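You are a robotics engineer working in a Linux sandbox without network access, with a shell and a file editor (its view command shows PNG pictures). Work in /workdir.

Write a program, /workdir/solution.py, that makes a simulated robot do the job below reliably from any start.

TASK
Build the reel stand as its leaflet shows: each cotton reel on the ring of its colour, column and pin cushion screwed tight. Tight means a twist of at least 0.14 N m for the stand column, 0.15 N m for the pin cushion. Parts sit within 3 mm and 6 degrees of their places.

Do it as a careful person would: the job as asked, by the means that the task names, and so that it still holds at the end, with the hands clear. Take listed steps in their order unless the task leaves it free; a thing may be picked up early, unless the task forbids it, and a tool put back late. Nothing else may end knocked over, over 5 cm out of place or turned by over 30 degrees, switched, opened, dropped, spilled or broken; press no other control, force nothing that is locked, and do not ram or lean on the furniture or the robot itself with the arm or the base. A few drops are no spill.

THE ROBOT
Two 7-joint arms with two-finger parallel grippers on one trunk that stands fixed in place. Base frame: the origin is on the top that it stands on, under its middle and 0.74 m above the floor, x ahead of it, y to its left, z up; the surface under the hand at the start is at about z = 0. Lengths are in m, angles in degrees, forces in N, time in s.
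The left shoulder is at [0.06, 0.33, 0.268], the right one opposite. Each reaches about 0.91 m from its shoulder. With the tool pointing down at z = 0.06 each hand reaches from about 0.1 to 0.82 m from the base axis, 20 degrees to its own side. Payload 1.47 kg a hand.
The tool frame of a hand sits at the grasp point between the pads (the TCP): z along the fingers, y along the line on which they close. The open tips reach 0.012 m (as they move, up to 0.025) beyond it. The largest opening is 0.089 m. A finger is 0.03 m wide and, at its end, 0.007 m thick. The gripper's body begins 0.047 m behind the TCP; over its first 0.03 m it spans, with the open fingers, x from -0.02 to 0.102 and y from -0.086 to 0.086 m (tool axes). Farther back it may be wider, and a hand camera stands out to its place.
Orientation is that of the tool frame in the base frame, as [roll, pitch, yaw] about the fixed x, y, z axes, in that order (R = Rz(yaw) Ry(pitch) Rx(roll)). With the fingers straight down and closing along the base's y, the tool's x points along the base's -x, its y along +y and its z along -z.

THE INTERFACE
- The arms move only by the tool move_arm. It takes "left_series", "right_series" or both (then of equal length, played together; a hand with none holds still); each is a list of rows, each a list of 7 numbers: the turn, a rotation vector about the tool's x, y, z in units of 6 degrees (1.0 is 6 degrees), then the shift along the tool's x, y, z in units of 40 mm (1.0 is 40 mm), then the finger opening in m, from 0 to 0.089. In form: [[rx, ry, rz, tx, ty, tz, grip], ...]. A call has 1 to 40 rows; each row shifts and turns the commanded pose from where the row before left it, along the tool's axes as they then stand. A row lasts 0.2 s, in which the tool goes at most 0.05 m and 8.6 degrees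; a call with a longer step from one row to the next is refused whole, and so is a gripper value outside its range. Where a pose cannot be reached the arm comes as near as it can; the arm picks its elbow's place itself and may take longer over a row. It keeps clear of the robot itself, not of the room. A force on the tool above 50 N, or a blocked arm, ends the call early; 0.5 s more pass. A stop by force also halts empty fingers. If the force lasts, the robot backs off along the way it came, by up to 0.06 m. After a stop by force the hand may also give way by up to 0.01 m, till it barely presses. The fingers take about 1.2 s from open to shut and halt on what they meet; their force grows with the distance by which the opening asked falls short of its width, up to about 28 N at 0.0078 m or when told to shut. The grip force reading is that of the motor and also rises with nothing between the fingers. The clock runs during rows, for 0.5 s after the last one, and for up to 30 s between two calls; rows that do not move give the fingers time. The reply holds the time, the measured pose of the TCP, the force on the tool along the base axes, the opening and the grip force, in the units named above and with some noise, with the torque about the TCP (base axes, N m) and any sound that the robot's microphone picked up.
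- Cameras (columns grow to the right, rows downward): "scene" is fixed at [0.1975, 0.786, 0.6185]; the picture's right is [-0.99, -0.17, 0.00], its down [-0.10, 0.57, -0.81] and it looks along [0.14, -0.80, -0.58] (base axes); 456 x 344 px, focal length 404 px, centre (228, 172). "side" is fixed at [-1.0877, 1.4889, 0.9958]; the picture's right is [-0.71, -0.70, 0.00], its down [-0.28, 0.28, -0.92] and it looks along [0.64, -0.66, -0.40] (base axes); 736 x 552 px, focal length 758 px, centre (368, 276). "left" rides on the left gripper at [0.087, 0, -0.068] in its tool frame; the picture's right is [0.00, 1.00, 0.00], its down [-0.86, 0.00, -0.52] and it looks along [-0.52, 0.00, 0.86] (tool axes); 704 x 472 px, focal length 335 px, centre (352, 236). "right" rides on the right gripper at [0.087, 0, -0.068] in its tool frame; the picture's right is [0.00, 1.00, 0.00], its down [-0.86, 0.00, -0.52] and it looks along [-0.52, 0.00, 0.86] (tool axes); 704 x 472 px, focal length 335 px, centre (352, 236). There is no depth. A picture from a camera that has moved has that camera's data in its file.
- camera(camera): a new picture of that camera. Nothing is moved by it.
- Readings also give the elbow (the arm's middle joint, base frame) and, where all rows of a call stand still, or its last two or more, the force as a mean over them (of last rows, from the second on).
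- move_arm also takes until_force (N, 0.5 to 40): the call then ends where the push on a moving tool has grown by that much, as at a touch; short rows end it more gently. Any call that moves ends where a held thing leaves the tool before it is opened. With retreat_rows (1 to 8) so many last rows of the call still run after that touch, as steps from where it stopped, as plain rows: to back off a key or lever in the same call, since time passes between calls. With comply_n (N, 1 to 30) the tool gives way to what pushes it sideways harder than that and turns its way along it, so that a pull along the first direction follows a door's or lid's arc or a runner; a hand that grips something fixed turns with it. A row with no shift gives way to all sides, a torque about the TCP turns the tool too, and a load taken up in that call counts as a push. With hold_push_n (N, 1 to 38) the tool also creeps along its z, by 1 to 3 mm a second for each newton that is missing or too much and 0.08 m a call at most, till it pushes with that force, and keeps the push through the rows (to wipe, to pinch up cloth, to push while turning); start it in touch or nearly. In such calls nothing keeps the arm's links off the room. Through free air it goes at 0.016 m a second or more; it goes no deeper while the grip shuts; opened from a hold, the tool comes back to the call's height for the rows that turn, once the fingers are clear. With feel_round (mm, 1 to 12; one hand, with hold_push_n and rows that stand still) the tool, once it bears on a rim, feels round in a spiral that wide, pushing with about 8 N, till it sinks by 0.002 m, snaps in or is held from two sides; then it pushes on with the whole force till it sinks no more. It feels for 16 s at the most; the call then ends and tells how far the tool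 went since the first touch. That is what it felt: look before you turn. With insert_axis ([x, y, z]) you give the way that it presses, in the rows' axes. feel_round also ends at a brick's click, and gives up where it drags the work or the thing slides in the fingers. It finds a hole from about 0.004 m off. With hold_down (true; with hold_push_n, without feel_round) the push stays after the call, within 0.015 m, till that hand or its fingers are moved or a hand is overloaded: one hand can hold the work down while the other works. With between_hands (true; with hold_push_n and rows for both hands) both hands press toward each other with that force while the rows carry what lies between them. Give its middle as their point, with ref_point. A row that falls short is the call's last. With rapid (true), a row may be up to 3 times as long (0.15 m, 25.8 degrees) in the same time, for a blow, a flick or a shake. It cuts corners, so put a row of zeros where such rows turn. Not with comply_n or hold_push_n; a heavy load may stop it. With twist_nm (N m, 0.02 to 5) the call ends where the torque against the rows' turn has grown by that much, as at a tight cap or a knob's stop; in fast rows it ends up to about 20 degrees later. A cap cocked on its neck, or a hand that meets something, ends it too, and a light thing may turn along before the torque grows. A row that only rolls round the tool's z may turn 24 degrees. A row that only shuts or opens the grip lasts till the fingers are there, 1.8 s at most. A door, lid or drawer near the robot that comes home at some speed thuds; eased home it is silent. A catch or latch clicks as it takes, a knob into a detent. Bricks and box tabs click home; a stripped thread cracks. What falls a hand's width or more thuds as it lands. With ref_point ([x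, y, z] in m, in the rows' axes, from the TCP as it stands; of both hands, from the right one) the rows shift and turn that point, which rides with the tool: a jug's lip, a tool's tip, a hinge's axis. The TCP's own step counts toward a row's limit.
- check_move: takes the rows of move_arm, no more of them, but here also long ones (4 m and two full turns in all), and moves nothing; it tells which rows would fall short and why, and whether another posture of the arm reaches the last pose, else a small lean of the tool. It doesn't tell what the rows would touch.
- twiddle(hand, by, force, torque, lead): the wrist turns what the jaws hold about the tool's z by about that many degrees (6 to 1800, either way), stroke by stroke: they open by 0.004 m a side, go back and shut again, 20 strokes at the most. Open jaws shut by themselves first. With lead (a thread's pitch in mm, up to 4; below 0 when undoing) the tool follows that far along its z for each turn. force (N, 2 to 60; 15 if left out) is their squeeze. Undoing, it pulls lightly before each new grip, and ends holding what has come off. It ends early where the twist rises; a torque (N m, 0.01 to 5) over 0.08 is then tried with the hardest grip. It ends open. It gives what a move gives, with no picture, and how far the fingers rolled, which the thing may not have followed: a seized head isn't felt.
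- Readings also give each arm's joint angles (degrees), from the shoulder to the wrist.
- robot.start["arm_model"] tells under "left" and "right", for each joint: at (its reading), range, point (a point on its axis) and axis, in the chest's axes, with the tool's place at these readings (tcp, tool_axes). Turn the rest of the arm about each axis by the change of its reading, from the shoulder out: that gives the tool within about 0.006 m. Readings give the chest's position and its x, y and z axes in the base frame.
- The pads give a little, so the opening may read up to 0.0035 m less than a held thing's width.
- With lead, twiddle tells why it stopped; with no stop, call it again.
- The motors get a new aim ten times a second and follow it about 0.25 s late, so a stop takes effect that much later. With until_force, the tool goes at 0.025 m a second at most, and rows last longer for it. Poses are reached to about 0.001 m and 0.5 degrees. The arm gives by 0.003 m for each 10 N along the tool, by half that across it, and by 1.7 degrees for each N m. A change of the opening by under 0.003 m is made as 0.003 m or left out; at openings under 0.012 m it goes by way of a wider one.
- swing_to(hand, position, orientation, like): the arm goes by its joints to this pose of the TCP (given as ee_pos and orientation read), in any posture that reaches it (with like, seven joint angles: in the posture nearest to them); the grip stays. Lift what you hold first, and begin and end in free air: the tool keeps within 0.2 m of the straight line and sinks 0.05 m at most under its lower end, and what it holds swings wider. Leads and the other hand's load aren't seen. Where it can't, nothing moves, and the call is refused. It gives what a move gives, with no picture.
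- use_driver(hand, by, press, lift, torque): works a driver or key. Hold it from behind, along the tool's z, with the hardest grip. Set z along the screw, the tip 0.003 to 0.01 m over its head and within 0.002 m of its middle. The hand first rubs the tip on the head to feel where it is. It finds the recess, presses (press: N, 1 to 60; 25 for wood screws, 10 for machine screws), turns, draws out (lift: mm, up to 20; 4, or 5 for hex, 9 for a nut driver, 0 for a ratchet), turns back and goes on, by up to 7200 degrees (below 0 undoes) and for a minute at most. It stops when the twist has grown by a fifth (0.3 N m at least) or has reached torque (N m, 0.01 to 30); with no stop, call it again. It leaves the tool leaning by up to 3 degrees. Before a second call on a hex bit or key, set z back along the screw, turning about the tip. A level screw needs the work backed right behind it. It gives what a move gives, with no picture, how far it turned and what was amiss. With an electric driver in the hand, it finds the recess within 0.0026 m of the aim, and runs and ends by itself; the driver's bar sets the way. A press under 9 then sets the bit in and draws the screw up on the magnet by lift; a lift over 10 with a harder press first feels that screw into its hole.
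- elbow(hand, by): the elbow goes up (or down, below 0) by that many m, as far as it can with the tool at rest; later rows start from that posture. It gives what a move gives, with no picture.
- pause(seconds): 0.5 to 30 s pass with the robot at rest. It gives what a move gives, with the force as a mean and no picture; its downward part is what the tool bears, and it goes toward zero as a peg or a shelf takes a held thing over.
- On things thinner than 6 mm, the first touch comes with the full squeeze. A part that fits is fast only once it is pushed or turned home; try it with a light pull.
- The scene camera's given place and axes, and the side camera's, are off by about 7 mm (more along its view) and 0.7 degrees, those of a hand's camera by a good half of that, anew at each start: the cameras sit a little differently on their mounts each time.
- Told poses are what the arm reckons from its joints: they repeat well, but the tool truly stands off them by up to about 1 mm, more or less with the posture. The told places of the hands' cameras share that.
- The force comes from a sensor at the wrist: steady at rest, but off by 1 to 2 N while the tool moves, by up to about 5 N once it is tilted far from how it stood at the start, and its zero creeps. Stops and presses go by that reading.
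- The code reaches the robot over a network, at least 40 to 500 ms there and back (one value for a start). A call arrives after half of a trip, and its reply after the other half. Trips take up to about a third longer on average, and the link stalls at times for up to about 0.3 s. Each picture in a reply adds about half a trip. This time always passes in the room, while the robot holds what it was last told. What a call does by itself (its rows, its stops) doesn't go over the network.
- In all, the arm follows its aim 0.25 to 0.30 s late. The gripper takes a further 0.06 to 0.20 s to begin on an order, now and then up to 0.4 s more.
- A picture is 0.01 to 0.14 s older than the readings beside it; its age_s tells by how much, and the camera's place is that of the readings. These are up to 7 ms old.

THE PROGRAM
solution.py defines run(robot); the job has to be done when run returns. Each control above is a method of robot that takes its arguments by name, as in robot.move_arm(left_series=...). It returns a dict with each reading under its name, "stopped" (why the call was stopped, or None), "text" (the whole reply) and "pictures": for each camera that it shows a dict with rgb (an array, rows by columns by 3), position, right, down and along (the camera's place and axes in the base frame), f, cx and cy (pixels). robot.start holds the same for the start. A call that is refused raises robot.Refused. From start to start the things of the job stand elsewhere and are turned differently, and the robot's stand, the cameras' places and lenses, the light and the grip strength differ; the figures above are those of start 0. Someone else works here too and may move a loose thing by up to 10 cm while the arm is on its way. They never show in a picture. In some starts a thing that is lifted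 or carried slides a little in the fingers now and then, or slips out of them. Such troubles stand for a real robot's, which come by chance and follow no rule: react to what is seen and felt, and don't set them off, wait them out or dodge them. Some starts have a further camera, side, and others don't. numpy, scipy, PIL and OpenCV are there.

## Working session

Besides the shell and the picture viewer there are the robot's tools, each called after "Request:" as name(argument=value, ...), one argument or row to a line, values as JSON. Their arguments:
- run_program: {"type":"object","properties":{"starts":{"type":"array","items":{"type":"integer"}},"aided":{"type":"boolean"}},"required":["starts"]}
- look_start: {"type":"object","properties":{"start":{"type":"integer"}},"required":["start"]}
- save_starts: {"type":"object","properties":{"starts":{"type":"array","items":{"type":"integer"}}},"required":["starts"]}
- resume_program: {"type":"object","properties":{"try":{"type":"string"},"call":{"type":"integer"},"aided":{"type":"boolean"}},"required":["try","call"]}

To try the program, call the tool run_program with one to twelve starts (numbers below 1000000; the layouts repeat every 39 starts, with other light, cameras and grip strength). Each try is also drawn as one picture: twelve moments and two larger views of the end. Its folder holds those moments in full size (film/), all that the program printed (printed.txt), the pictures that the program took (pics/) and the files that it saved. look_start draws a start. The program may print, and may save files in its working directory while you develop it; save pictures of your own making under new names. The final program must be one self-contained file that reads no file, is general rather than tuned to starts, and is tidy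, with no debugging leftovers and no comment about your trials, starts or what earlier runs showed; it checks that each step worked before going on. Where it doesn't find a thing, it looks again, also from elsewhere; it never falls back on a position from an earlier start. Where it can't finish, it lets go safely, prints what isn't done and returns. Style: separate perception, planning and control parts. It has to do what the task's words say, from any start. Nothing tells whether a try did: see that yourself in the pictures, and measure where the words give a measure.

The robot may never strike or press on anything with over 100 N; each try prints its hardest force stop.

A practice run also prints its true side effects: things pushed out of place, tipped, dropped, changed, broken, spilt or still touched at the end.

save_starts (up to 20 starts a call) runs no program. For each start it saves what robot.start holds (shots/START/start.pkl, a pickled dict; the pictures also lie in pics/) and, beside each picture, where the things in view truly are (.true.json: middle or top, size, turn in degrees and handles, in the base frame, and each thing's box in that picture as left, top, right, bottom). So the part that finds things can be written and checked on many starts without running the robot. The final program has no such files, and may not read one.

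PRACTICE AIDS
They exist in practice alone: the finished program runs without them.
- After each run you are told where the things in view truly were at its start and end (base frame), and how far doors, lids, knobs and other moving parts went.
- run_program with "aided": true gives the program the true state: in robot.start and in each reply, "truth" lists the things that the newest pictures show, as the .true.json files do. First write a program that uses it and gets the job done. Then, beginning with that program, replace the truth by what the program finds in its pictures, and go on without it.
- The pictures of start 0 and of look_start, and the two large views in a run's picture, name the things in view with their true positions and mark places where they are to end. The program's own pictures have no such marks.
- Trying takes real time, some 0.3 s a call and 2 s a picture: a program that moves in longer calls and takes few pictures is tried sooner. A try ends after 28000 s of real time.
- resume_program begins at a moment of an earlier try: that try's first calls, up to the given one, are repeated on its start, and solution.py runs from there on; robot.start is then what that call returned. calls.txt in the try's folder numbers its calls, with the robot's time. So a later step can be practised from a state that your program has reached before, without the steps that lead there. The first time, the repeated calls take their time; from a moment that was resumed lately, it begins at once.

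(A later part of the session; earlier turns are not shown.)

```bash
cd /workdir; cat src/e2_grasp.py
```

```text
# =============================================================================
# Planning: where to look from, how to hold a part and where to put it
# =============================================================================

POINTING_DOWN = np.diag([-1.0, 1.0, -1.0])
CAMERA_SLANT = angle_between(CAMERA_MOUNT[:3, 2], UP)
HOVER = 0.06
# The heights on each kind's axis that the pads take when it is turned over, and its width there.
WAISTS = {"column": ((0.066, 0.054, 0.078), 0.029), "pin": ((0.055, 0.062), 0.008), "reel": ((0.028, 0.020), 0.0296),
          "thimble": ((0.011,), 0.0185), "dish": ((0.010, 0.015), 0.080), "cushion": ((0.039,), 0.050)}
# The same for a grasp from its upper end, with how far behind the fingertips that place may lie, best first.
SHOULDERS = {"column": (0.083, 0.029, (0.019, 0.012)), "pin": (0.064, 0.008, (0.012, 0.008)),
             "reel": (0.038, 0.0296, (0.013, 0.008)), "thimble": (0.014, 0.018, (0.008, 0.005)),
             "dish": (0.012, 0.080, (0.007, 0.004)), "cushion": (0.039, 0.050, (0.013, 0.009))}


def viewpoint(target, distance, azimuth, elevation, raised=0.0):
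    """The tool pose from which the hand's camera sees the target, that many degrees above its picture's middle."""
    toward_eye = heading(azimuth) * np.cos(np.radians(elevation)) + UP * np.sin(np.radians(elevation))
    rotation = turn(UP, azimuth - 180) @ turn(EY, elevation - 90 + CAMERA_SLANT + raised) @ POINTING_DOWN
    return pose(target + distance * toward_eye - rotation @ CAMERA_MOUNT[:3, 3], rotation)


@dataclass(eq=False)
class Grasp:
    """How a part lies in the tool frame, its width there, and what counts against holding it so."""
    hold: np.ndarray
    width: float
    cost: float = 0.0
    slack: float = 0.014

    @property
    def opening(self):
        return min(self.width + self.slack, WIDE_OPEN)

    @property
    def lean(self):
        return angle_between(self.hold[:3, 2], -UP)

    def tools(self, place, rolls):
        """Tool poses round the axis of the part at a place; at roll 0 and 180 the fingers close along a level line."""
        frame = pose(place[:3, 3], axes_along(place[:3, 2], UP))
        return np.array([frame @ pose(rotation=turn(UP, roll)) @ inverse(self.hold) for roll in rolls])

    def aligned(self, tool, place):
        """The tool pose, turned least from the given one, with which the part is at the place."""
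        rotation = Rotation.align_vectors([place[:3, 2]], [tool[:3, :3] @ self.hold[:3, 2]])[0].as_matrix() @ tool[:3, :3]
        return pose(place[:3, 3] - rotation @ self.hold[:3, 3], rotation)


def grasp_at(width, height, depth, lean=0.0, forward=0.0, cost=0.0):
    """A grasp with the part's upper end toward the palm, or leaning from there toward the camera."""
    rotation = turn(EY, -lean) @ POINTING_DOWN
    pinch = np.array([forward, 0, fingertip_reach(width) - depth])
    return Grasp(pose(pinch - height * rotation[:, 2], rotation), width, cost)


def with_narrow_openings(grasps):
    return sorted(grasps + [replace(grasp, slack=0.007, cost=grasp.cost + 1) for grasp in grasps],
                  key=lambda grasp: grasp.cost)


def top_grasps(part):
    height, width, depths = SHOULDERS[part.kind]
    return with_narrow_openings([grasp_at(width, height, depth, cost=0.5 * rank) for rank, depth in enumerate(depths)])


def leaning_grasps(part, tilt):
    """Grasps with which the part can be brought to the given tilt."""
    heights, width = WAISTS[part.kind]
    halfway = (part.tilt + tilt) / 2
    forwards = MM * np.array([0, -3, 3, -6, 6, -9, 9] if part.kind == "thimble" else [0, -9, 9])
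    grasps = [grasp_at(width, height, depth, side * (halfway + off), forward,
                       abs(off) / 40 + 0.3 * rank + (0.014 - depth) / 0.008 + abs(forward) / 0.012)
              for rank, height in enumerate(heights) for side in (1, -1) for off in (0, -8, 8, -15, 15, -30, 30, 45)
              for depth in (0.014, 0.009, 0.005, 0.002) for forward in forwards
              if max(abs(halfway + off - part.tilt), abs(halfway + off - tilt)) < 68]
    return with_narrow_openings([grasp for grasp in grasps if (
        part.shape.distance(carry(inverse(grasp.hold), PALM[:, :3])) - PALM[:, 3]).min() > 3 * MM])


def next_tilt(part):
    """The tilt at which a part is set down next; one move turns it by little more than a right angle."""
    return 0 if part.tilt < 108 else 70 if part.kind == "cushion" else 90


def look_height(part):
    """How far over its seat a held part leaves the camera a view of its mate."""
    return FITTINGS[part.kind].entry + (0.09 if part.kind == "dish" else 0.025)


@dataclass(eq=False)
class Reach:
    """A tool pose at a part, the pose from which it is approached, and the posture there."""
    tool: np.ndarray
    above: np.ndarray
    joints: np.ndarray
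    cost: float


@dataclass(eq=False)
class Plan:
    """Which arm takes a part and how; tilt is that at which it is set down, or None if it goes onto the stand."""
    arm: object
    grasp: Grasp
    reach: Reach
    cost: float
    tilt: float = None


class Planner:
    """Chooses grasps and tool poses that are free and within an arm's reach."""

    def __init__(self, space):
        self.space, self.scene = space, space.scene
        self.latest, self.failed, self.carried = [], [], set()

    def note_outcome(self, worked):
        """After a setback, the latest approach and those like it count as worse."""
        self.failed += [] if worked else self.latest
        self.latest = []

    def viewpoints(self, arm, target, distance, elevations, unlike=(), ignore=()):
        """Free tool poses that show the target, with their postures; the nearest first, unlike given azimuths."""
        around, awkward = target + 0.01 * spokes(1, 1), []
        others = [thing for thing in self.scene.things(but=ignore) if thing.distance(around).min() > 0]
        azimuths = [azimuth for azimuth in range(0, 360, 30)
                    if all(abs((azimuth - other + 180) % 360 - 180) > 55 for other in unlike)]
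        for farther, lower in ((0, 0), (0.05, 0), (0.11, 0), (0.08, 15), (0.18, 10)):
            options = []
            for azimuth, rank in grid(azimuths, range(len(elevations))):
                tool = viewpoint(target, distance + farther, azimuth, elevations[rank] - lower, 4)
                if self.space.hand_gap(tool, arm.opening)[0] > 0.018:
                    eye = carry(tool, CAMERA_MOUNT[:3, 3])
                    hidden = np.any([thing.hides(eye, around) for thing in others], 0).mean()
                    options.append((4 * hidden + 0.7 * rank + separation(arm.pose, tool)[1] / 120, azimuth, tool))
            for cost, azimuth, tool in sorted(options, key=lambda option: option[0]):
                found = cost < 4 and self.space.postures(arm, [tool])
                if found and found[1] < 1:
                    yield tool, found[0][0], azimuth
                elif found and found[1] < 4:
                    awkward.append((tool, found[0][0], azimuth))
        yield from awkward

    def over_floor(self, tools, grasp):
        tips = placed(tools, finger_spheres(grasp.width))
        return (tips[..., 2] - tips[..., 3] - self.scene.floor(tips[..., :3])).min(1)

    def free_tools(self, part, grasp, tools, away, ignore=()):
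        """Those tool poses that leave the hand room at the part and on its way out: (cost, tool, tool above)."""
        ignore = [part, *ignore]
        tools = tools[(tools[:, 2, 2] < -0.35) & (self.over_floor(tools, grasp) > 0.8 * MM)]
        gaps = np.full(len(tools), 1.0)
        for share, opening in ((0, grasp.opening), (0, grasp.width), (0.15, grasp.opening), (0.35, grasp.opening),
                               (0.65, grasp.opening), (1, grasp.opening), (1, WIDE_OPEN)):
            if not len(tools):
                return []
            raised = [shifted(tool, share * away) for tool in tools]
            gaps = np.minimum(gaps, self.space.hand_gap(raised, opening, ignore, floor=False) - 4 * MM * (share == 1))
            tools, gaps = tools[gaps > 0.5 * MM], gaps[gaps > 0.5 * MM]
        if not len(tools):
            return []
        sight = spheres(np.linspace(CAMERA_MOUNT[:3, 3], carry(grasp.hold, part.shape.middle), 12)[:-3], 14 * MM)
        blocked = np.any([self.space.room_gap(placed(np.array([shifted(tool, rise * UP) for tool in tools]), sight),
                                              ignore, floor=False) < 0 for rise in (0.02, HOVER)], 0)
        return [(grasp.cost + (max(0, 0.01 - gap) / 0.005) ** 2 + 2 * hidden, tool, shifted(tool, away))
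                for gap, hidden, tool in zip(gaps, blocked, tools)]

    def reach(self, arm, options, most=6):
        """The best of the options that the arm can reach; those like an earlier failure count as worse."""
        def price(option):
            cost, tool, _ = option
            offsets = [separation(tool, failed) for other, failed in self.failed if other is arm]
            return cost + separation(arm.pose, tool)[1] / 500 \
                + sum(1.0 + 1.5 * (angle < 25) for distance, angle in offsets if distance < 0.04)

        reaches = []
        for cost, (_, tool, above) in sorted(zip(map(price, options), options), key=lambda each: each[0]):
            if reaches and min(each.cost for each in reaches) < cost + (0.3 if len(reaches) < most else 2.5):
                break
            found = self.space.postures(arm, [above, tool])
            if found:
                reaches.append(Reach(tool, above, found[0][0], cost + found[1]))
        return min(reaches, key=lambda each: each.cost, default=None)

    def picks(self, part, grasp):
        rolls = range(0, 360, 15) if part.tilt < 25 or part.tilt > 155 else (0, 180, -15, 15, 165, 195, -30, 30, 150, 210)
        options = self.free_tools(part, grasp, grasp.tools(part.pose, rolls), HOVER * UP)
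        return [(cost + 4 * abs(tool[2, 1]), tool, above) for cost, tool, above in options]

    def to_seat(self, arm, part, grasp):
        seat, stand = self.scene.seat(part), self.scene.stand()
        top = max(other.at(other.shape.height)[2] for other in stand)
        away = max(look_height(part), top + 0.02 - seat[2, 3]) * seat[:3, 2]
        mates = [other for other in stand if np.linalg.norm((other.pose - seat)[:2, 3]) < 0.02]
        tight = replace(grasp, slack=0.007)
        return self.reach(arm, self.free_tools(part, tight, grasp.tools(seat, range(0, 360, 15)), away, mates))

    def settings(self, part, grasp, place):
        """The ways to set a part down at a place. The thimble is so low that the fingers may touch the board first."""
        tools = grasp.tools(place, range(0, 360, 20) if place[2, 2] > 0.9 else (0, 180))
        lift = np.clip(MM - self.over_floor(tools, grasp).max(), 0, 8 * MM if part.kind == "thimble" else 0)
        tools[:, 2, 3] += lift
        return [(cost + lift / 0.004, tool, above)
                for cost, tool, above in self.free_tools(part, replace(grasp, slack=0.014), tools, HOVER * UP)]

    def to_floor(self, arm, part, grasp, places):
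        return next(filter(None, (self.reach(arm, self.settings(part, grasp, place), most=3) for place in places)), None)

    def free_spots(self, part):
        """Level spots on the board; first those near the part that are roomy and well away from the robot."""
        half = BOARD_SIZE[:2] / 2 - 0.05
        spots = carry(self.scene.board.pose, grid(np.arange(-half[0], half[0], 0.015),
                                                  np.arange(-half[1], half[1], 0.015), [BOARD_SIZE[2]]))
        room = np.min([thing.distance(spots + height * UP) - 0.2 * height
                       for thing in self.scene.things(but=[part]) for height in (0.012, 0.1)], 0)
        from_robot = self.space.stand_gap(spheres(spots + 0.09 * UP, 0)[:, None])
        cost = np.maximum(0, 0.08 - room) / 0.015 + np.maximum(0, 0.21 - from_robot) / 0.025 \
            + np.linalg.norm((spots - part.middle)[:, :2], axis=1) / 0.25
        chosen = []
        for index in np.argsort(cost):
            if room[index] > part.shape.radius + 0.008 and all(np.linalg.norm(spots[index] - spot) > 0.06 for spot in chosen):
                chosen.append(spots[index])
        return chosen[:4]

    def places(self, part, tilt):
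        """Poses in which to set the part down; if it lies, first those from which it is easy to stand up."""
        if not tilt:
            return [pose(spot) for spot in self.free_spots(part)]
        (height, *_), width = WAISTS[part.kind]

        def trouble(place):
            tools = np.concatenate([grasp_at(width, height, -0.01, lean).tools(place, (0, 180)) for lean in (-45, 45)])
            tools = tools[tools[:, 2, 2] < -0.4]
            gaps = self.space.hand_gap(tools, width + 0.014, [part], floor=False)
            found = [self.space.postures(arm, [tools[gaps.argmax()]]) for arm in self.space.arms.values()]
            return (max(0, 0.02 - gaps.max()) / 0.01) ** 2 + min(each[1] if each else 9 for each in found)

        return sorted((rest_pose(part.shape, self.scene, spot, azimuth, tilt) for spot in self.free_spots(part)[:3]
                       for azimuth in range(0, 360, 45)), key=trouble)[:10]

    def _best_plan(self, part, grasps, tilt, patience=30):
        best, places = None, None if tilt is None else self.places(part, tilt)

        @cache
        def picks(grasp):
            options = self.picks(part, grasp)
            return options if options and (tilt is None or any(self.settings(part, grasp, place) for place in places)) else []

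        for arm in sorted(self.space.arms.values(), key=lambda arm: np.linalg.norm(arm.pose[:3, 3] - part.middle)):
            handicap, found, missed = 0.4 * arm.parked, 0, 0
            for grasp in grasps:
                if found == 4 or missed == patience or (best and best.cost < 2 * grasp.cost + handicap + 0.6):
                    break
                options = picks(grasp)
                pick = self.reach(arm, options)
                place = pick and (self.to_seat(arm, part, grasp) if tilt is None else self.to_floor(arm, part, grasp, places))
                found, missed = found + bool(place), missed + bool(options and not pick)
                if place and (not best or pick.cost + place.cost + handicap < best.cost):
                    best = Plan(arm, grasp, pick, pick.cost + place.cost + handicap, tilt)
        return best or (self._best_plan(part, grasps, tilt, 200) if patience < min(200, len(grasps)) else None)

    def _turning_plan(self, part, tilt):
        """Of a lying part that is alike at both ends, the end that suits better becomes the upper one."""
        ways = [part.pose]
        if part.kind in ("pin", "reel") and abs(part.tilt - 90) < 18:
            ways.append(centred(part.shape, part.middle, -part.axis))
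        plans = []
        for part.pose in ways:
            plans.append(self._best_plan(part, leaning_grasps(part, tilt or 0), tilt))
        plan, part.pose = min(zip(plans, ways), key=lambda each: each[0].cost if each[0] else np.inf)
        return plan

    def plan(self, part):
        """Onto the stand if the part can well be taken as it must be held there, else to a better place on the board."""
        plan = self._best_plan(part, top_grasps(part), None) if part.tilt < 25 else None
        if not plan and part.kind == "pin":
            plan = self._turning_plan(part, None)
        if plan and plan.reach.cost < 5:
            return plan
        move = self.plan_move(part)
        return move if not plan or (move and move.reach.cost + 1.5 < plan.reach.cost) else plan

    def plan_move(self, part):
        """Turn the part toward upright; where that is too cramped, first take it to an open place as it lies."""
        turning = None if part.kind == "pin" else self._turning_plan(part, next_tilt(part))
        if part.tilt < 25 or (turning and (turning.cost < 6.5 or part in self.carried)):
            return turning
        tilt = 70 if part.kind == "cushion" else 90
        carrying = self._best_plan(part, leaning_grasps(part, tilt), tilt)
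        if not carrying or (turning and turning.cost < carrying.cost + 3.5):
            return turning
        self.carried.add(part)
        return carrying

    def foot_shift(self):
        """A short, free shift after which the foot lies flat and firm; None if it does so already."""
        scene, foot = self.scene, self.scene.foot
        shifts = grid(*[np.arange(-0.046, 0.047, 0.002)] * 2, [0])
        shifts = shifts[np.linalg.norm(shifts, axis=1) < 0.0465]
        inside = scene.inside_board(foot.at(0) + shifts)
        firmness = np.where(inside < -foot.shape.radius - 4 * MM, 0.055, np.minimum(inside, 0.055))
        length = np.linalg.norm(shifts, axis=1)
        if firmness[length.argmin()] > 0.042:
            return None
        free = np.ones(len(shifts), bool)
        for thing in scene.things(but=scene.stand()):
            room = [np.linalg.norm((foot.at(0) + share * shifts)[:, None, :2] - thing.hull()[:, :2], axis=-1).min(1)
                    - foot.shape.radius for share in (0, 0.5, 1)]
            free &= np.min(room, 0) > np.minimum(8 * MM, room[0] - MM)
        best = np.argmax(np.where(free, firmness - 0.1 * length, -1))
        return shifts[best] if firmness[best] > firmness[length.argmin()] + 8 * MM else None

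    def plan_tightening(self, part):
        """How to come down round a part that is on its thread already."""
        plans = [Plan(arm, grasp, reach, reach.cost) for arm in self.space.arms.values() for grasp in top_grasps(part)[:2]
                 for reach in [self.to_seat(arm, part, grasp)] if reach]
        return min(plans, key=lambda plan: plan.cost, default=None)

    def plan_drag(self, shift):
        """The foot is drawn by its stud, with a finger behind it."""
        foot, grasp, plans = self.scene.foot, grasp_at(0.008, FOOT_TOP + 9 * MM, 5 * MM), []
        tools = grasp.tools(foot.pose, range(0, 360, 10))
        ignore = self.scene.stand()
        options = [(cost + 2 * (1 - abs(tool[:3, 1] @ unit(shift))), tool, above)
                   for cost, tool, above in self.free_tools(foot, grasp, tools, HOVER * UP, ignore)
                   if self.space.hand_gap(shifted(tool, shift), grasp.opening, ignore, floor=False)[0] > 3 * MM]
        for arm in self.space.arms.values():
            reach = self.reach(arm, options)
            if reach:
                plans.append(Plan(arm, grasp, reach, reach.cost))
        return min(plans, key=lambda plan: plan.cost, default=None)
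```

```bash
cd /workdir; cat src/d_kin.py src/e1_plan.py
```

```text
# =============================================================================
# Planning: kinematics
# =============================================================================

class Kinematics:
    """One arm's joints, worked out for many postures at once."""

    def __init__(self, model, chest):
        self.zero = np.radians(model["at"])
        self.limits = np.radians(model["range"])
        self.points = carry(chest, model["point"])
        self.axes = unit(model["axis"]) @ chest[:3, :3].T
        tool_axes = Rotation.from_matrix(np.transpose(model["tool_axes"])).as_matrix()
        self.tool = chest @ pose(model["tcp"], tool_axes)
        self.shoulder = self.points[1]
        self.cross = np.array([np.cross(np.eye(3), axis) for axis in self.axes])
        self.link_of, self.link_spheres = self._skin()

    def _skin(self):
        p, a = self.points, self.axes
        wrist_end = p[6] - 0.09 * self.tool[:3, 2]
        forearm = p[4] + ((p[3] - p[4]) @ a[4]) * a[4]
        pieces = [(0, spheres([p[1] - 0.035 * a[1], p[1] + 0.035 * a[1]], 0.058)),
                  (1, spheres(np.linspace(p[1], p[2], 5)[1:], 0.065)),
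                  (2, spheres([p[3] - 0.045 * a[3], p[3] + 0.045 * a[3]], 0.06)),
                  (3, spheres(np.linspace(forearm, p[4], 6)[:-1], 0.055)),
                  (4, spheres([p[4] - 0.04 * a[5], p[4] + 0.04 * a[5]], 0.052)),
                  (5, spheres([wrist_end, (wrist_end + p[6]) / 2], 0.048))]
        return (np.concatenate([[link] * len(s) for link, s in pieces]),
                np.vstack([s for _, s in pieces]))

    def links(self, joints):
        """Each link's displacement from the model's posture: (postures, 7, 4, 4)."""
        change = (np.atleast_2d(joints) - self.zero)[..., None, None]
        spin = np.eye(3) + np.sin(change) * self.cross + (1 - np.cos(change)) * (self.cross @ self.cross)
        moves = np.zeros(spin.shape[:2] + (4, 4))
        moves[..., :3, :3], moves[..., 3, 3] = spin, 1
        moves[..., :3, 3] = self.points - np.einsum("njab,jb->nja", spin, self.points)
        for j in range(1, 7):
            moves[:, j] = moves[:, j - 1] @ moves[:, j]
        return moves

    def tools(self, joints):
        return self.links(joints)[:, 6] @ self.tool

    def body(self, joints):
        """Spheres that cover the arm: (postures, spheres, 4)."""
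        moves = self.links(joints)[:, self.link_of]
        centres = np.einsum("nsab,sb->nsa", moves[..., :3, :3], self.link_spheres[:, :3]) + moves[..., :3, 3]
        radii = np.broadcast_to(self.link_spheres[:, 3:], centres.shape[:2] + (1,))
        return np.concatenate([centres, radii], -1)

    def _jacobian(self, joints):
        moves = self.links(joints)
        tools = moves[:, 6] @ self.tool
        axes = np.einsum("njab,jb->nja", moves[..., :3, :3], self.axes)
        points = np.einsum("njab,jb->nja", moves[..., :3, :3], self.points) + moves[..., :3, 3]
        linear = np.cross(axes, tools[:, None, :3, 3] - points)
        return tools, np.concatenate([linear, 0.3 * axes], -1).transpose(0, 2, 1)

    def solve(self, targets, seeds, rounds=40, margin=np.radians(6)):
        """Postures near the seeds that reach the targets, and which of them do."""
        joints = np.array(seeds, float)
        low, high = self.limits[:, 0] + margin, self.limits[:, 1] - margin
        for _ in range(rounds + 1):
            joints = np.clip(joints, low, high)
            tools, jacobian = self._jacobian(joints)
            spin = Rotation.from_matrix(targets[..., :3, :3] @ tools[:, :3, :3].transpose(0, 2, 1))
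            error = np.hstack([targets[..., :3, 3] - tools[:, :3, 3], 0.3 * spin.as_rotvec()])
            miss = np.linalg.norm(error, axis=1)
            if miss.max() < 2e-4:
                break
            pull = np.einsum("nij,ni->nj", jacobian, error)
            pinned = ((joints <= low) & (pull < 0)) | ((joints >= high) & (pull > 0))
            jacobian = jacobian * ~pinned[:, None]
            damped = jacobian @ jacobian.transpose(0, 2, 1) + 4e-4 * np.eye(6)
            step = np.einsum("nij,ni->nj", jacobian, np.linalg.solve(damped, error[..., None])[..., 0])
            joints += step / np.maximum(1, np.abs(step).max(1, keepdims=True) / 0.35)
        return np.clip(joints, low, high), miss < 1e-3

    def seeds(self, target):
        """Elbow-up first guesses for a tool pose."""
        wrist = target[:3, 3] - 0.25 * target[:3, 2] - self.shoulder
        swivel = np.arctan2(wrist[1], wrist[0]) * np.sign(self.axes[0, 2])
        return np.array([[swivel - 0.8 * lean, bend, lean, 2.1, 0, 1.2, roll]
                         for lean, bend in ((0, 0.0), (0.9, 0.2), (-0.9, 0.2)) for roll in (-2.1, 0.0, 2.1)])

    def awkwardness(self, joints):
        """Low for postures with the elbow up, far from joint limits and singularities."""
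        joints = np.atleast_2d(joints)
        room = np.minimum(joints - self.limits[:, 0], self.limits[:, 1] - joints)
        _, jacobian = self._jacobian(joints)
        weakest = np.linalg.svd(jacobian, compute_uv=False)[:, -1]
        return ((np.clip(0.45 - room, 0, None) / 0.3) ** 2).sum(1) + 0.15 * (joints[:, 2] ** 2 + joints[:, 4] ** 2) \
            + (np.clip(0.12 - weakest, 0, None) / 0.05) ** 2
# =============================================================================
# Planning: free space, postures and ways
# =============================================================================

ARMS_APART = 0.037  # the robot does not let its arms come nearer to each other


def post_distance(points, x, y, radius, top):
    over = np.stack([np.hypot(points[..., 0] - x, points[..., 1] - y) - radius, points[..., 2] - top], -1)
    return np.linalg.norm(np.maximum(over, 0), axis=-1) + np.minimum(over.max(-1), 0)


def mast_distance(points):
    return np.minimum.reduce([
        post_distance(points, -0.01, 0, 0.049, 0.05), post_distance(points, -0.01, 0, 0.036, 0.09),
        box_distance(points - [-0.03, 0, 0.095], np.array([0.092, 0.03, 0.013])),
        rod_distance(points, [-0.005, 0, 0.1], [-0.18, 0, 0.83], 0.02)])


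def pedestal_distance(points, shoulder):
    return np.minimum.reduce([post_distance(points, shoulder[0], shoulder[1], 0.065, 0.012),
                              post_distance(points, shoulder[0], shoulder[1], 0.052, shoulder[2] + 0.05)])


def placed(poses, balls):
    """Spheres of a frame at each of its poses: (poses, spheres, 4)."""
    centres = np.einsum("nab,sb->nsa", poses[:, :3, :3], balls[:, :3]) + poses[:, None, :3, 3]
    return np.concatenate([centres, np.broadcast_to(balls[:, 3:], centres.shape[:2] + (1,))], -1)


def sphere_gap(balls, others):
    gaps = np.linalg.norm(balls[:, :, None, :3] - others[:, :3], axis=-1) - balls[:, :, None, 3] - others[:, 3]
    return gaps.min((1, 2))


class Space:
    """Tells how far a hand, its load and its arm stay from everything else."""

    def __init__(self, scene, arms):
        self.scene, self.arms = scene, arms

    def room_gap(self, balls, ignore=(), floor=True):
        centres, radii = balls[..., :3], balls[..., 3]
        gap = (centres[..., 2] - radii).min(1) + (0 if floor else 1)
        low, high = centres.min((0, 1)), centres.max((0, 1))
        for thing in self.scene.things(but=ignore) + ([self.scene.board] if floor and self.scene.board else []):
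            if isinstance(thing, Part):
                apart = np.linalg.norm(thing.middle - np.clip(thing.middle, low, high))
                if apart > thing.shape.bound + radii.max() + 0.04:
                    continue
            gap = np.minimum(gap, (thing.distance(centres) - radii).min(1))
        return gap

    def stand_gap(self, balls):
        centres = balls[..., :3]
        nearest = np.minimum.reduce([mast_distance(centres)] + [
            pedestal_distance(centres, arm.kinematics.shoulder) for arm in self.arms.values()])
        return (nearest - balls[..., 3]).min(1)

    def robot_hulls(self, arm):
        """Convex bodies round what the arm's camera may see of the robot, but for its own hand."""
        other = self.other(arm)
        hulls = [np.vstack([each.kinematics.shoulder * [1, 1, k] + 0.068 * spokes(1, 0.5) for k in (0, 1.2)])
                 for each in self.arms.values()]
        hulls += [np.vstack([[-0.01, 0, z] + 0.052 * spokes(1, 0.5) for z in (0, 0.1)]),
                  grid([-0.125, 0.065], [-0.032, 0.032], [0.08, 0.11]),
                  carry(other.pose, grid([-0.06, 0.115], [-0.06, 0.06], [-0.2, -0.047])),
                  carry(other.pose, grid([-0.02, 0.02], [-0.08, 0.08], [-0.05, 0.025]))]
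        return hulls

    def other(self, arm):
        return next(each for each in self.arms.values() if each is not arm)

    def hand_gap(self, tools, opening, ignore=(), floor=True):
        """Clearance of the hand at each tool pose; without floor, the fingers may come close to that."""
        tools = np.asarray(tools).reshape(-1, 4, 4)
        fingers, palm = placed(tools, finger_spheres(opening)), placed(tools, PALM + [0, 0, 0, 2 * MM])
        return np.minimum.reduce([self.room_gap(fingers, ignore, floor), self.room_gap(palm, ignore),
                                  self.stand_gap(np.hstack([fingers, palm])) - 8 * MM])

    def arm_gap(self, arm, joints):
        """Clearance of the arm from the room, and of arm and hand from the robot, its other arm waiting."""
        body, links = arm.kinematics.body(joints), arm.kinematics.link_of
        palm = placed(arm.kinematics.tools(joints), PALM)
        fingers = placed(arm.kinematics.tools(joints), finger_spheres(WIDE_OPEN)[::4])
        other = self.other(arm)
        other_hand = np.vstack([PALM, finger_spheres(WIDE_OPEN)[::4]])
        others = np.vstack([other.kinematics.body(other.waiting)[0],
                            placed(other.kinematics.tools(other.waiting), other_hand)[0]])
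        folded = np.linalg.norm(palm[:, :, None, :3] - body[:, None, links <= 1, :3], axis=-1) \
            - palm[:, :, None, 3] - body[:, None, links <= 1, 3]
        return np.minimum.reduce([
            self.room_gap(body[:, links >= 2]), self.stand_gap(body[:, links >= 4]),
            (mast_distance(body[..., :3]) - body[..., 3]).min(1),
            sphere_gap(np.hstack([body, palm]), others) - ARMS_APART, folded.min((1, 2)),
            (pedestal_distance(fingers[..., :3], other.kinematics.shoulder) - fingers[..., 3]).min(1) - ARMS_APART])

    def postures(self, arm, tools, start=None):
        """The best chain of postures through the tool poses, with its cost; None if there is none."""
        kinematics = arm.kinematics
        joints = kinematics.seeds(tools[0]) if start is None else start[None]
        cost, chain = np.zeros(len(joints)), []
        for tool in tools:
            before, (joints, reached) = joints, kinematics.solve(tool, joints)
            if chain:
                reached &= np.abs(joints - before).max(1) < 1.6
            gap = self.arm_gap(arm, joints)
            reached &= gap > 8 * MM
            if not reached.any():
                return None
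            chain = [link[reached] for link in chain + [joints]]
            joints = chain[-1]
            cramped = (np.maximum(0, 0.04 - gap[reached]) / 0.025) ** 2
            cost = np.maximum(cost[reached], kinematics.awkwardness(joints) + cramped)
        cost = cost + 0.04 * np.abs(chain[0] - arm.joints).max(1)
        best = cost.argmin()
        return [link[best] for link in chain], float(cost[best])

    def sweep_gap(self, arm, start, end):
        """Least clearance on a swing, less the margin that the uncertain middle of a swing needs."""
        span = np.abs(end - start).max()
        share = np.linspace(0, 1, int(span / 0.06) + 3)
        joints = start + share[:, None] * (end - start)
        tools = arm.kinematics.tools(joints)
        balls = np.vstack([finger_spheres(arm.opening), PALM] + ([arm.load_spheres()] if arm.load else []))
        balls = placed(tools, balls)
        gaps = np.array([self.room_gap(balls, [arm.load]), self.stand_gap(balls), self.arm_gap(arm, joints) + 15 * MM])
        margin = np.minimum(25 * MM, 0.06 * span * np.minimum(share, 1 - share))
        cramped_start = np.minimum(0, gaps[:, :1] - 6 * MM) * np.clip(2 - 2.5 * share, 0, 1)
        return float((gaps - margin - cramped_start).min())

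    def legs(self, arm, start, end):
        """The postures that cut a swing into legs on which the tool keeps near a straight line, as the robot demands."""
        points = arm.kinematics.tools(np.linspace(start, end, 33))[:, :3, 3]
        strays = np.linalg.norm(points - np.linspace(points[0], points[-1], 33), axis=1).max()
        if strays < 0.17 and points[:, 2].min() > min(points[0, 2], points[-1, 2]) - 0.04:
            return [end]
        return self.legs(arm, start, (start + end) / 2) + self.legs(arm, (start + end) / 2, end)

    def _raised(self, arm, joints):
        """Free postures above the given one, with the tool turned the same."""
        kinematics = arm.kinematics
        tool = kinematics.tools(joints)[0]
        offsets = [0.05 * UP, 0.12 * UP, 0.22 * UP] + [rise * UP + out * side for side in (EX, EY, -EX, -EY)
                                                       for rise, out in ((0.04, 0.05), (0.14, 0.11))]
        targets = np.array([shifted(tool, offset) for offset in offsets])
        raised, reached = kinematics.solve(targets, np.tile(joints, (len(targets), 1)))
        return list(raised[reached & (self.arm_gap(arm, raised) > 0) & (self.hand_gap(targets, arm.opening, [arm.load]) > 0)])

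    def way(self, arm, goal, barred=()):
        """Postures to swing through to the goal, the goal included; None if no free way is found.

        barred lists pairs of postures between which the arm will not swing."""
        def free_legs(first, second):
            legs = self.legs(arm, first, second)
            refused = any(np.abs(np.subtract(pair, [first, legs[0]])).max() < 0.05 for pair in barred)
            return legs if not refused and self.sweep_gap(arm, first, second) > 0 else []

        start = arm.joints
        if len(free_legs(start, goal)) == 1:
            return [goal]
        nodes = [start, goal] + self._raised(arm, start) + self._raised(arm, goal)
        for share in (0.5, 0.33, 0.67):
            middle = start + share * (goal - start)
            for bend, elbow, wrist in ((-0.2, 2.0, 1.4), (-0.5, 2.1, 1.6)):
                nodes.append(np.array([middle[0], bend, middle[2] / 2, elbow, middle[4] / 2, wrist, middle[6]]))
        length, checked = np.abs(np.array(nodes)[:, None] - np.array(nodes)).max(-1) + 0.6, {}
        while True:
            distances, parents = dijkstra(length, indices=0, return_predecessors=True)
            if not np.isfinite(distances[1]):
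                return None
            path = [1]
            while path[0] != 0:
                path.insert(0, parents[path[0]])
            swings = list(zip(path, path[1:]))
            first, second = next((swing for swing in swings if swing not in checked), (0, 0))
            if first == second:
                return [posture for swing in swings for posture in checked[swing]]
            legs = checked[first, second] = free_legs(nodes[first], nodes[second])
            length[first, second] += 5 * (len(legs) - 1) if legs else np.inf
```

```bash
cd /workdir; cat exp/common.py exp/log.py; cat lib.py t_way.py rep.py
```

```text
# ---- development helpers
import pickle, json, re, time as _time, traceback
np.set_printoptions(precision=4, suppress=True, linewidth=160)
KINDS={'round stand foot':'foot','reel pin':'pin','cotton reel':'reel','steel thimble':'thimble','button dish':'dish','stand column':'column','pin cushion':'cushion'}
def note(arm):
    return [l for l in arm.reply['text'].split('\n') if not re.match(r'(left|right)[_ ]|chest|time',l)]
def true_part(t,azimuth=None):
    k=KINDS[t['name']]; c=np.array(t['centre'])
    az=t['yaw'] if azimuth is None else azimuth
    a=heading(az)*np.sin(np.radians(t['tilt']))+UP*np.cos(np.radians(t['tilt']))
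    R=axes_along(a,heading(t['yaw']+90))
    return Part(k,pose(c-a*t['size'][2]/2,R))
def true_scene(things):
    sc=Scene()
    sc.parts=[true_part(t) for t in things if t['name'] in KINDS]
    sc.foot=sc.all('foot')[0]; sc.parts.remove(sc.foot)
    pins=sorted(sc.all('pin'),key=lambda p:p.pose[1,3]); mid=pins[2].pose[:3,3]; d=unit(pins[-1].pose[:3,3]-pins[0].pose[:3,3])
    R=turn(UP,bearing(d)-90)
    sc.block=Box(pose([mid[0],mid[1],0.009],R),BLOCK_SIZE)
    sc.board=Box(pose(mid*[1,1,0]-R@[0.075,0.205,0],R),BOARD_SIZE)
    lf=[t for t in things if 'leaflet' in t['name']]
    if lf:
        R2=turn(UP,lf[0]['yaw']+90); sc.leaflet=Leaflet(pose(np.array(lf[0]['centre'])*[1,1,0]-R2@[0.0965,0,0],R2))
    else: sc.leaflet=Leaflet(pose(carry(sc.board.pose,[0.165,-0.03,0])))
    return sc
def scene_state(sc):
    return dict(board=sc.board and sc.board.pose,block=sc.block and sc.block.pose,leaflet=sc.leaflet and sc.leaflet.pose,foot=sc.foot and sc.foot.pose,parts=[(p.kind,p.pose,p.colour,p.fitted) for p in sc.parts])
def set_scene(sc,s):
    if s['board'] is not None: sc.board,sc.block,sc.leaflet,sc.foot=Box(s['board'],BOARD_SIZE),Box(s['block'],BLOCK_SIZE),Leaflet(s['leaflet']),Part('foot',s['foot'])
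    sc.parts[:]=[Part(*p) for p in s['parts']]
    return sc
# ---- development logging
_S=dict(n=0,truth=[],t=0,calls=0,lo=None)
def L(*a):
    with open('log.txt','a') as f: print('%5.0f c%d p%d'%(_S['t'],_S['calls'],_S['n']),*a,file=f)
def mm(v): return '('+','.join('%.1f'%(x*1000) for x in v)+')'
def terr(part,place=None):
    p=part if place is None else replace(part,pose=place)
    c=[t for t in _S['truth'] if KINDS.get(t['name'])==p.kind]
    if not c: return ''
    t=min(c,key=lambda t:np.linalg.norm(np.array(t['centre'])-p.middle))
    return 'err%s tilt %.0f/%.0f'%(mm(p.middle-t['centre']),p.tilt,t['tilt'])
def wrap(owner,name,after=None,before=None):
    g=globals(); f=getattr(owner,name) if owner else g[name]
    def w(*a,**k):
        if before: before(*a,**k)
        t=_time.process_time(); r=f(*a,**k); _S['dt']=_time.process_time()-t
        if after: after(r,*a,**k)
        return r
    if owner: setattr(owner,name,w)
    else: g[name]=w
def _ord(self,control,**k):
    _S['calls']+=1
    try: _ord0(self,control,**k)
    except Refusal as e:
        L('REFUSED',self.name,{x:(np.round(v,3).tolist() if x in('position','like') else '') for x,v in k.items()},str(e)[:200]); raise
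    _S['t']=self.reply['time']
    txt=[l for l in note(self) if l.strip() and not l.startswith('truth')]
    if self.stopped or len(txt)>0: L('  reply',self.name,[x for x in k if 'series' not in x],mm(self.pose[:3,3]),'op %.4f'%self.opening,'F',np.round(self.reply[self.name+'_ft_force'],1),' | '.join(txt).replace('the force on the tool changed by as much as was asked','TOUCH').split('; the commanded')[0][:330])
_ord0=Arm._order; Arm._order=_ord
def _pic(self):
    r=self.robot.camera(camera=self.name); _S['calls']+=1; _S['truth']=r.get('truth',[]); return r['pictures'][self.name]
Arm.picture=_pic
def _look(v,lo,arm):
    v.n=_S['n']
    with open('views.pkl','ab') as f:
        pickle.dump(dict(n=_S['n'],hand=arm.name,tool=v.tool,opening=v.opening,mount=v.camera.mount,cast=v.camera.cast,hulls=v.robot_hulls,f=v.focal,c=v.centre,truth=_S['truth'],scene=scene_state(lo.scene),load=arm.load and (lo.scene.parts.index(arm.load) if arm.load in lo.scene.parts else -1),hold=arm.load and arm.grasp.hold,call=_S['calls'],joints=arm.joints),f)
    _S['n']+=1
wrap(Lookout,'look',_look)
def ns(views): return [v.n for v in views] if len(views)<5 else '%d..%d'%(views[0].n,views[-1].n)
wrap(None,'find_part',lambda r,views,sc,p,*a:L('find',p.name,ns(views),mm(carry(r[0],p.shape.middle)),'m %.2f'%r[1],terr(p,r[0]) if len(views)<5 else 'tilt %.0f'%replace(p,pose=r[0]).tilt))
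wrap(None,'find_on_mates',lambda r,views,sc,p:r[1]>0.2 and L('onmate',p.name,ns(views),'off',mm(carry(inverse(sc.seat(p)),carry(r[0],p.shape.middle))-p.shape.middle),'m %.2f'%r[1],terr(p,r[0])))
wrap(None,'find_in_hand',lambda r,view,p,hold:L('inhand',p.name,view.n,'shift',mm(carry(r[0],p.shape.middle)-carry(hold,p.shape.middle)),'ang %.1f'%angle_between(r[0][:3,2],hold[:3,2]),'m %.2f'%r[1],terr(p,view.tool@r[0]),'| before',terr(p,view.tool@hold)))
wrap(Lookout,'is_home',lambda r,lo,views,p:L('is_home',p.name,r))
wrap(Lookout,'confirm',lambda r,lo,arm,p:L('confirmed',p.name,terr(p),'m %.2f'%_S['pm']))
wrap(None,'polished',lambda r,*a:_S.update(pm=r[1]))
wrap(None,'fit_outline',lambda r,*a,**k:_S.update(fit=r))
wrap(Lookout,'read_foot',lambda r,lo,views,*a,**k:L('foot',ns(views),mm(lo.scene.foot.middle),'yaw %.1f'%bearing(lo.scene.foot.pose[:3,0]),'sup %.2f n %d'%(_S['fit'].support,_S['fit'].count),terr(lo.scene.foot),'MOVED' if r else ''))
wrap(Lookout,'calibrate',lambda r,lo,*a:L('calib',*[(mm((x.camera.mount-CAMERA_MOUNT)[:3,3]),'%.2f deg'%separation(x.camera.mount,CAMERA_MOUNT)[1]) for x in lo.arms.values()],terr(lo.scene.foot)))
for _n in ('find_board','find_block','find_leaflet','find_foot'): wrap(None,_n,lambda r,*a,_n=_n:L(_n,mm(r[0].pose[:3,3]),'%.0f'%bearing(r[0].pose[:3,0]),'m %.2f'%r[1]))
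wrap(Planner,'plan',lambda r,pl,p:L('PLAN',p.name,mm(p.middle),'t%.0f az%.0f'%(p.tilt,bearing(p.axis)),'->',r and (r.tilt,r.arm.name,'cost %.1f lean %.0f open %.3f'%(r.cost,r.grasp.lean,r.grasp.opening)),'dt %.0f'%_S['dt']))
wrap(Handler,'press_home',lambda r,h,arm,f,**k:L('press_home',r,'z over seat',mm(carry(inverse(h.scene.seat(arm.load)),(arm.pose@arm.grasp.hold)[:3,3]))))
wrap(Handler,'drag_foot',before=lambda h,s:L('DRAG',mm(s)))
wrap(Arm,'set_grip',lambda r,arm,o:o==0 and L('shut',arm.name,mm(arm.pose[:3,3]),'op %.4f'%arm.opening))
wrap(Handler,'recover',before=lambda h:L('RECOVER',repr(sys.exc_info()[1]),[f.name for f in traceback.extract_tb(sys.exc_info()[2]) if f.name not in('w','attempt')]))
wrap(Lookout,'sweep',before=lambda lo:L('SWEEP'))
import sys
_run=run
def run(robot):
    try: _run(robot)
    except Exception:
        L(traceback.format_exc()); print(traceback.format_exc()[-900:])
    L('END cpu %.0f'%_time.process_time()); print('robot time %.0f calls %d pics %d cpu %.0f'%(_S['t'],_S['calls'],_S['n'],_time.process_time()))
import glob
for _f in sorted(glob.glob('/workdir/src/*.py'))+['/workdir/exp/common.py']: exec(compile(open(_f).read(),_f,'exec'))
from vis import save
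from data import load
def overlay(view,things,pad=12,size=360,outline=None,body=None):
    """crop around things[0] with its model edges"""
    E=[carry(t.pose,visible_edges(view,t,t.pose,outline or (foot_edges if t.kind=='foot' else turned_edges),()).points) for t in things]
    if not len(E[0]): return np.zeros((size,size,3),np.uint8)
    uv=view.project(E[0]); c=(uv.min(0)+uv.max(0))/2; r=(uv.max(0)-uv.min(0)).max()/2+pad; k=size/(2*r)
    M=np.array([[k,0,k*(r-c[0]+0.5)-0.5],[0,k,k*(r-c[1]+0.5)-0.5]])
    im=cv2.warpAffine(view.rgb,M,(size,size),flags=cv2.INTER_CUBIC)
    for e in E:
        for p in (view.project(e)-c+r)*k-0.5: cv2.circle(im,tuple(np.round(p*16).astype(int).tolist()),14,(0,255,255),-1,cv2.LINE_AA,4)
    return im
from PIL import Image
class Run:
    def __init__(s,d):
        s.d=f'/workdir/runs/{d}' if not d.startswith('/') else d; s.recs=[]
        with open(s.d+'/views.pkl','rb') as f:
            while True:
                try: s.recs.append(pickle.load(f))
                except EOFError: break
        s.pics=[p for p in sorted(glob.glob(s.d+'/pics/*.png')) if not p.split('/')[-1].startswith('000_')]
        s.cams={}
        for r in s.recs: s.cams[r['hand']]=Camera(r['mount'],r['cast'])
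    def view(s,n):
        r=s.recs[n]; v=View(dict(rgb=np.array(Image.open(s.pics[n]).convert('RGB')),f=r['f'],cx=r['c'][0],cy=r['c'][1]),s.cams[r['hand']],r['tool'],r['opening'],r['hulls']); v.n=n; v.truth=r['truth']; return v
    def scene(s,n): return set_scene(Scene(),s.recs[n]['scene'])
def terr(p,truth,place=None):
    p=p if place is None else replace(p,pose=place)
    c=[t for t in truth if KINDS.get(t['name'])==p.kind]
    if not c: return np.full(3,np.nan)
    t=min(c,key=lambda t:np.linalg.norm(np.array(t['centre'])-p.middle)); return (p.middle-t['centre'])*1000
import time, sys
"""reproduce a travel from a logged moment: run n kind[:colour] [setdown]"""
from dry import *
exec(open('dbg_way.py').read().split("src=open")[0].split('\n',1)[1])
def setup(d,n):
    R=Run(d); k=int(d.split('start')[1])%39
    b=Builder(FakeRobot(pickle.load(open(f'shots/{k}/start.pkl','rb'))))
    set_scene(b.scene,R.recs[n]['scene'])
    for arm in b.lookout.arms.values():
        q=R.recs[n]['joints'] if arm.name==R.recs[n]['hand'] else PARKED
        arm.joints=q; arm.pose=arm.aim=arm.kinematics.tools(q)[0]; arm.waiting=PARKED
    return b,R
if __name__=='__main__':
  for d,n,kind,col in (('017_start2',103,'cushion',''),('017_start8',66,'reel','red'),('017_start12',120,'cushion','')):
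    b,R=setup(d,n)
    if d=='017_start2':
        b2,_=setup(d,102); s=scene_state(b.scene); b=b2; set_scene(b.scene,s)
    part=next(p for p in b.scene.all(kind) if p.colour==col)
    plan=b.planner.plan(part); print(d,plan.arm.name,plan.tilt,plan.cost)
    try:
        b.handler.take(plan,part)
        if plan.tilt is not None: b.handler.set_down(plan.arm,plan.tilt)
    except Setback as e: print(e)
"""summarise logs of a run number: setbacks and odd things"""
import sys,glob,re
for d in sorted(glob.glob(f'/workdir/runs/{sys.argv[1]}_start*'),key=lambda d:int(d.split('start')[-1])):
    L=open(d+'/log.txt').read().split('\n'); out=[]
    for i,l in enumerate(L):
        if 'RECOVER Setback' in l: out.append(l[:18].strip()+' '+re.sub(r"stopped in row \d+ \((\w)\w+ hand\)|; the commanded.*?'\)",'',l.split('Setback(')[1])[:150])
        elif 'SWEEP' in l and i: out.append(l.strip())
        elif 'press_home False' in l or 'Traceback' in l or '-> None' in l: out.append(l.strip()[:110])
    print(d.split('/')[-1],'refused',sum('REFUSED' in l for l in L),'feel',sum("'feel_round'" in l for l in L),'nothome',sum(re.search('is_home.*False',l) is not None for l in L),L[-2].strip()[:40])
    for o in out[:int(sys.argv[2]) if len(sys.argv)>2 else 8]: print('    ',o)
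```

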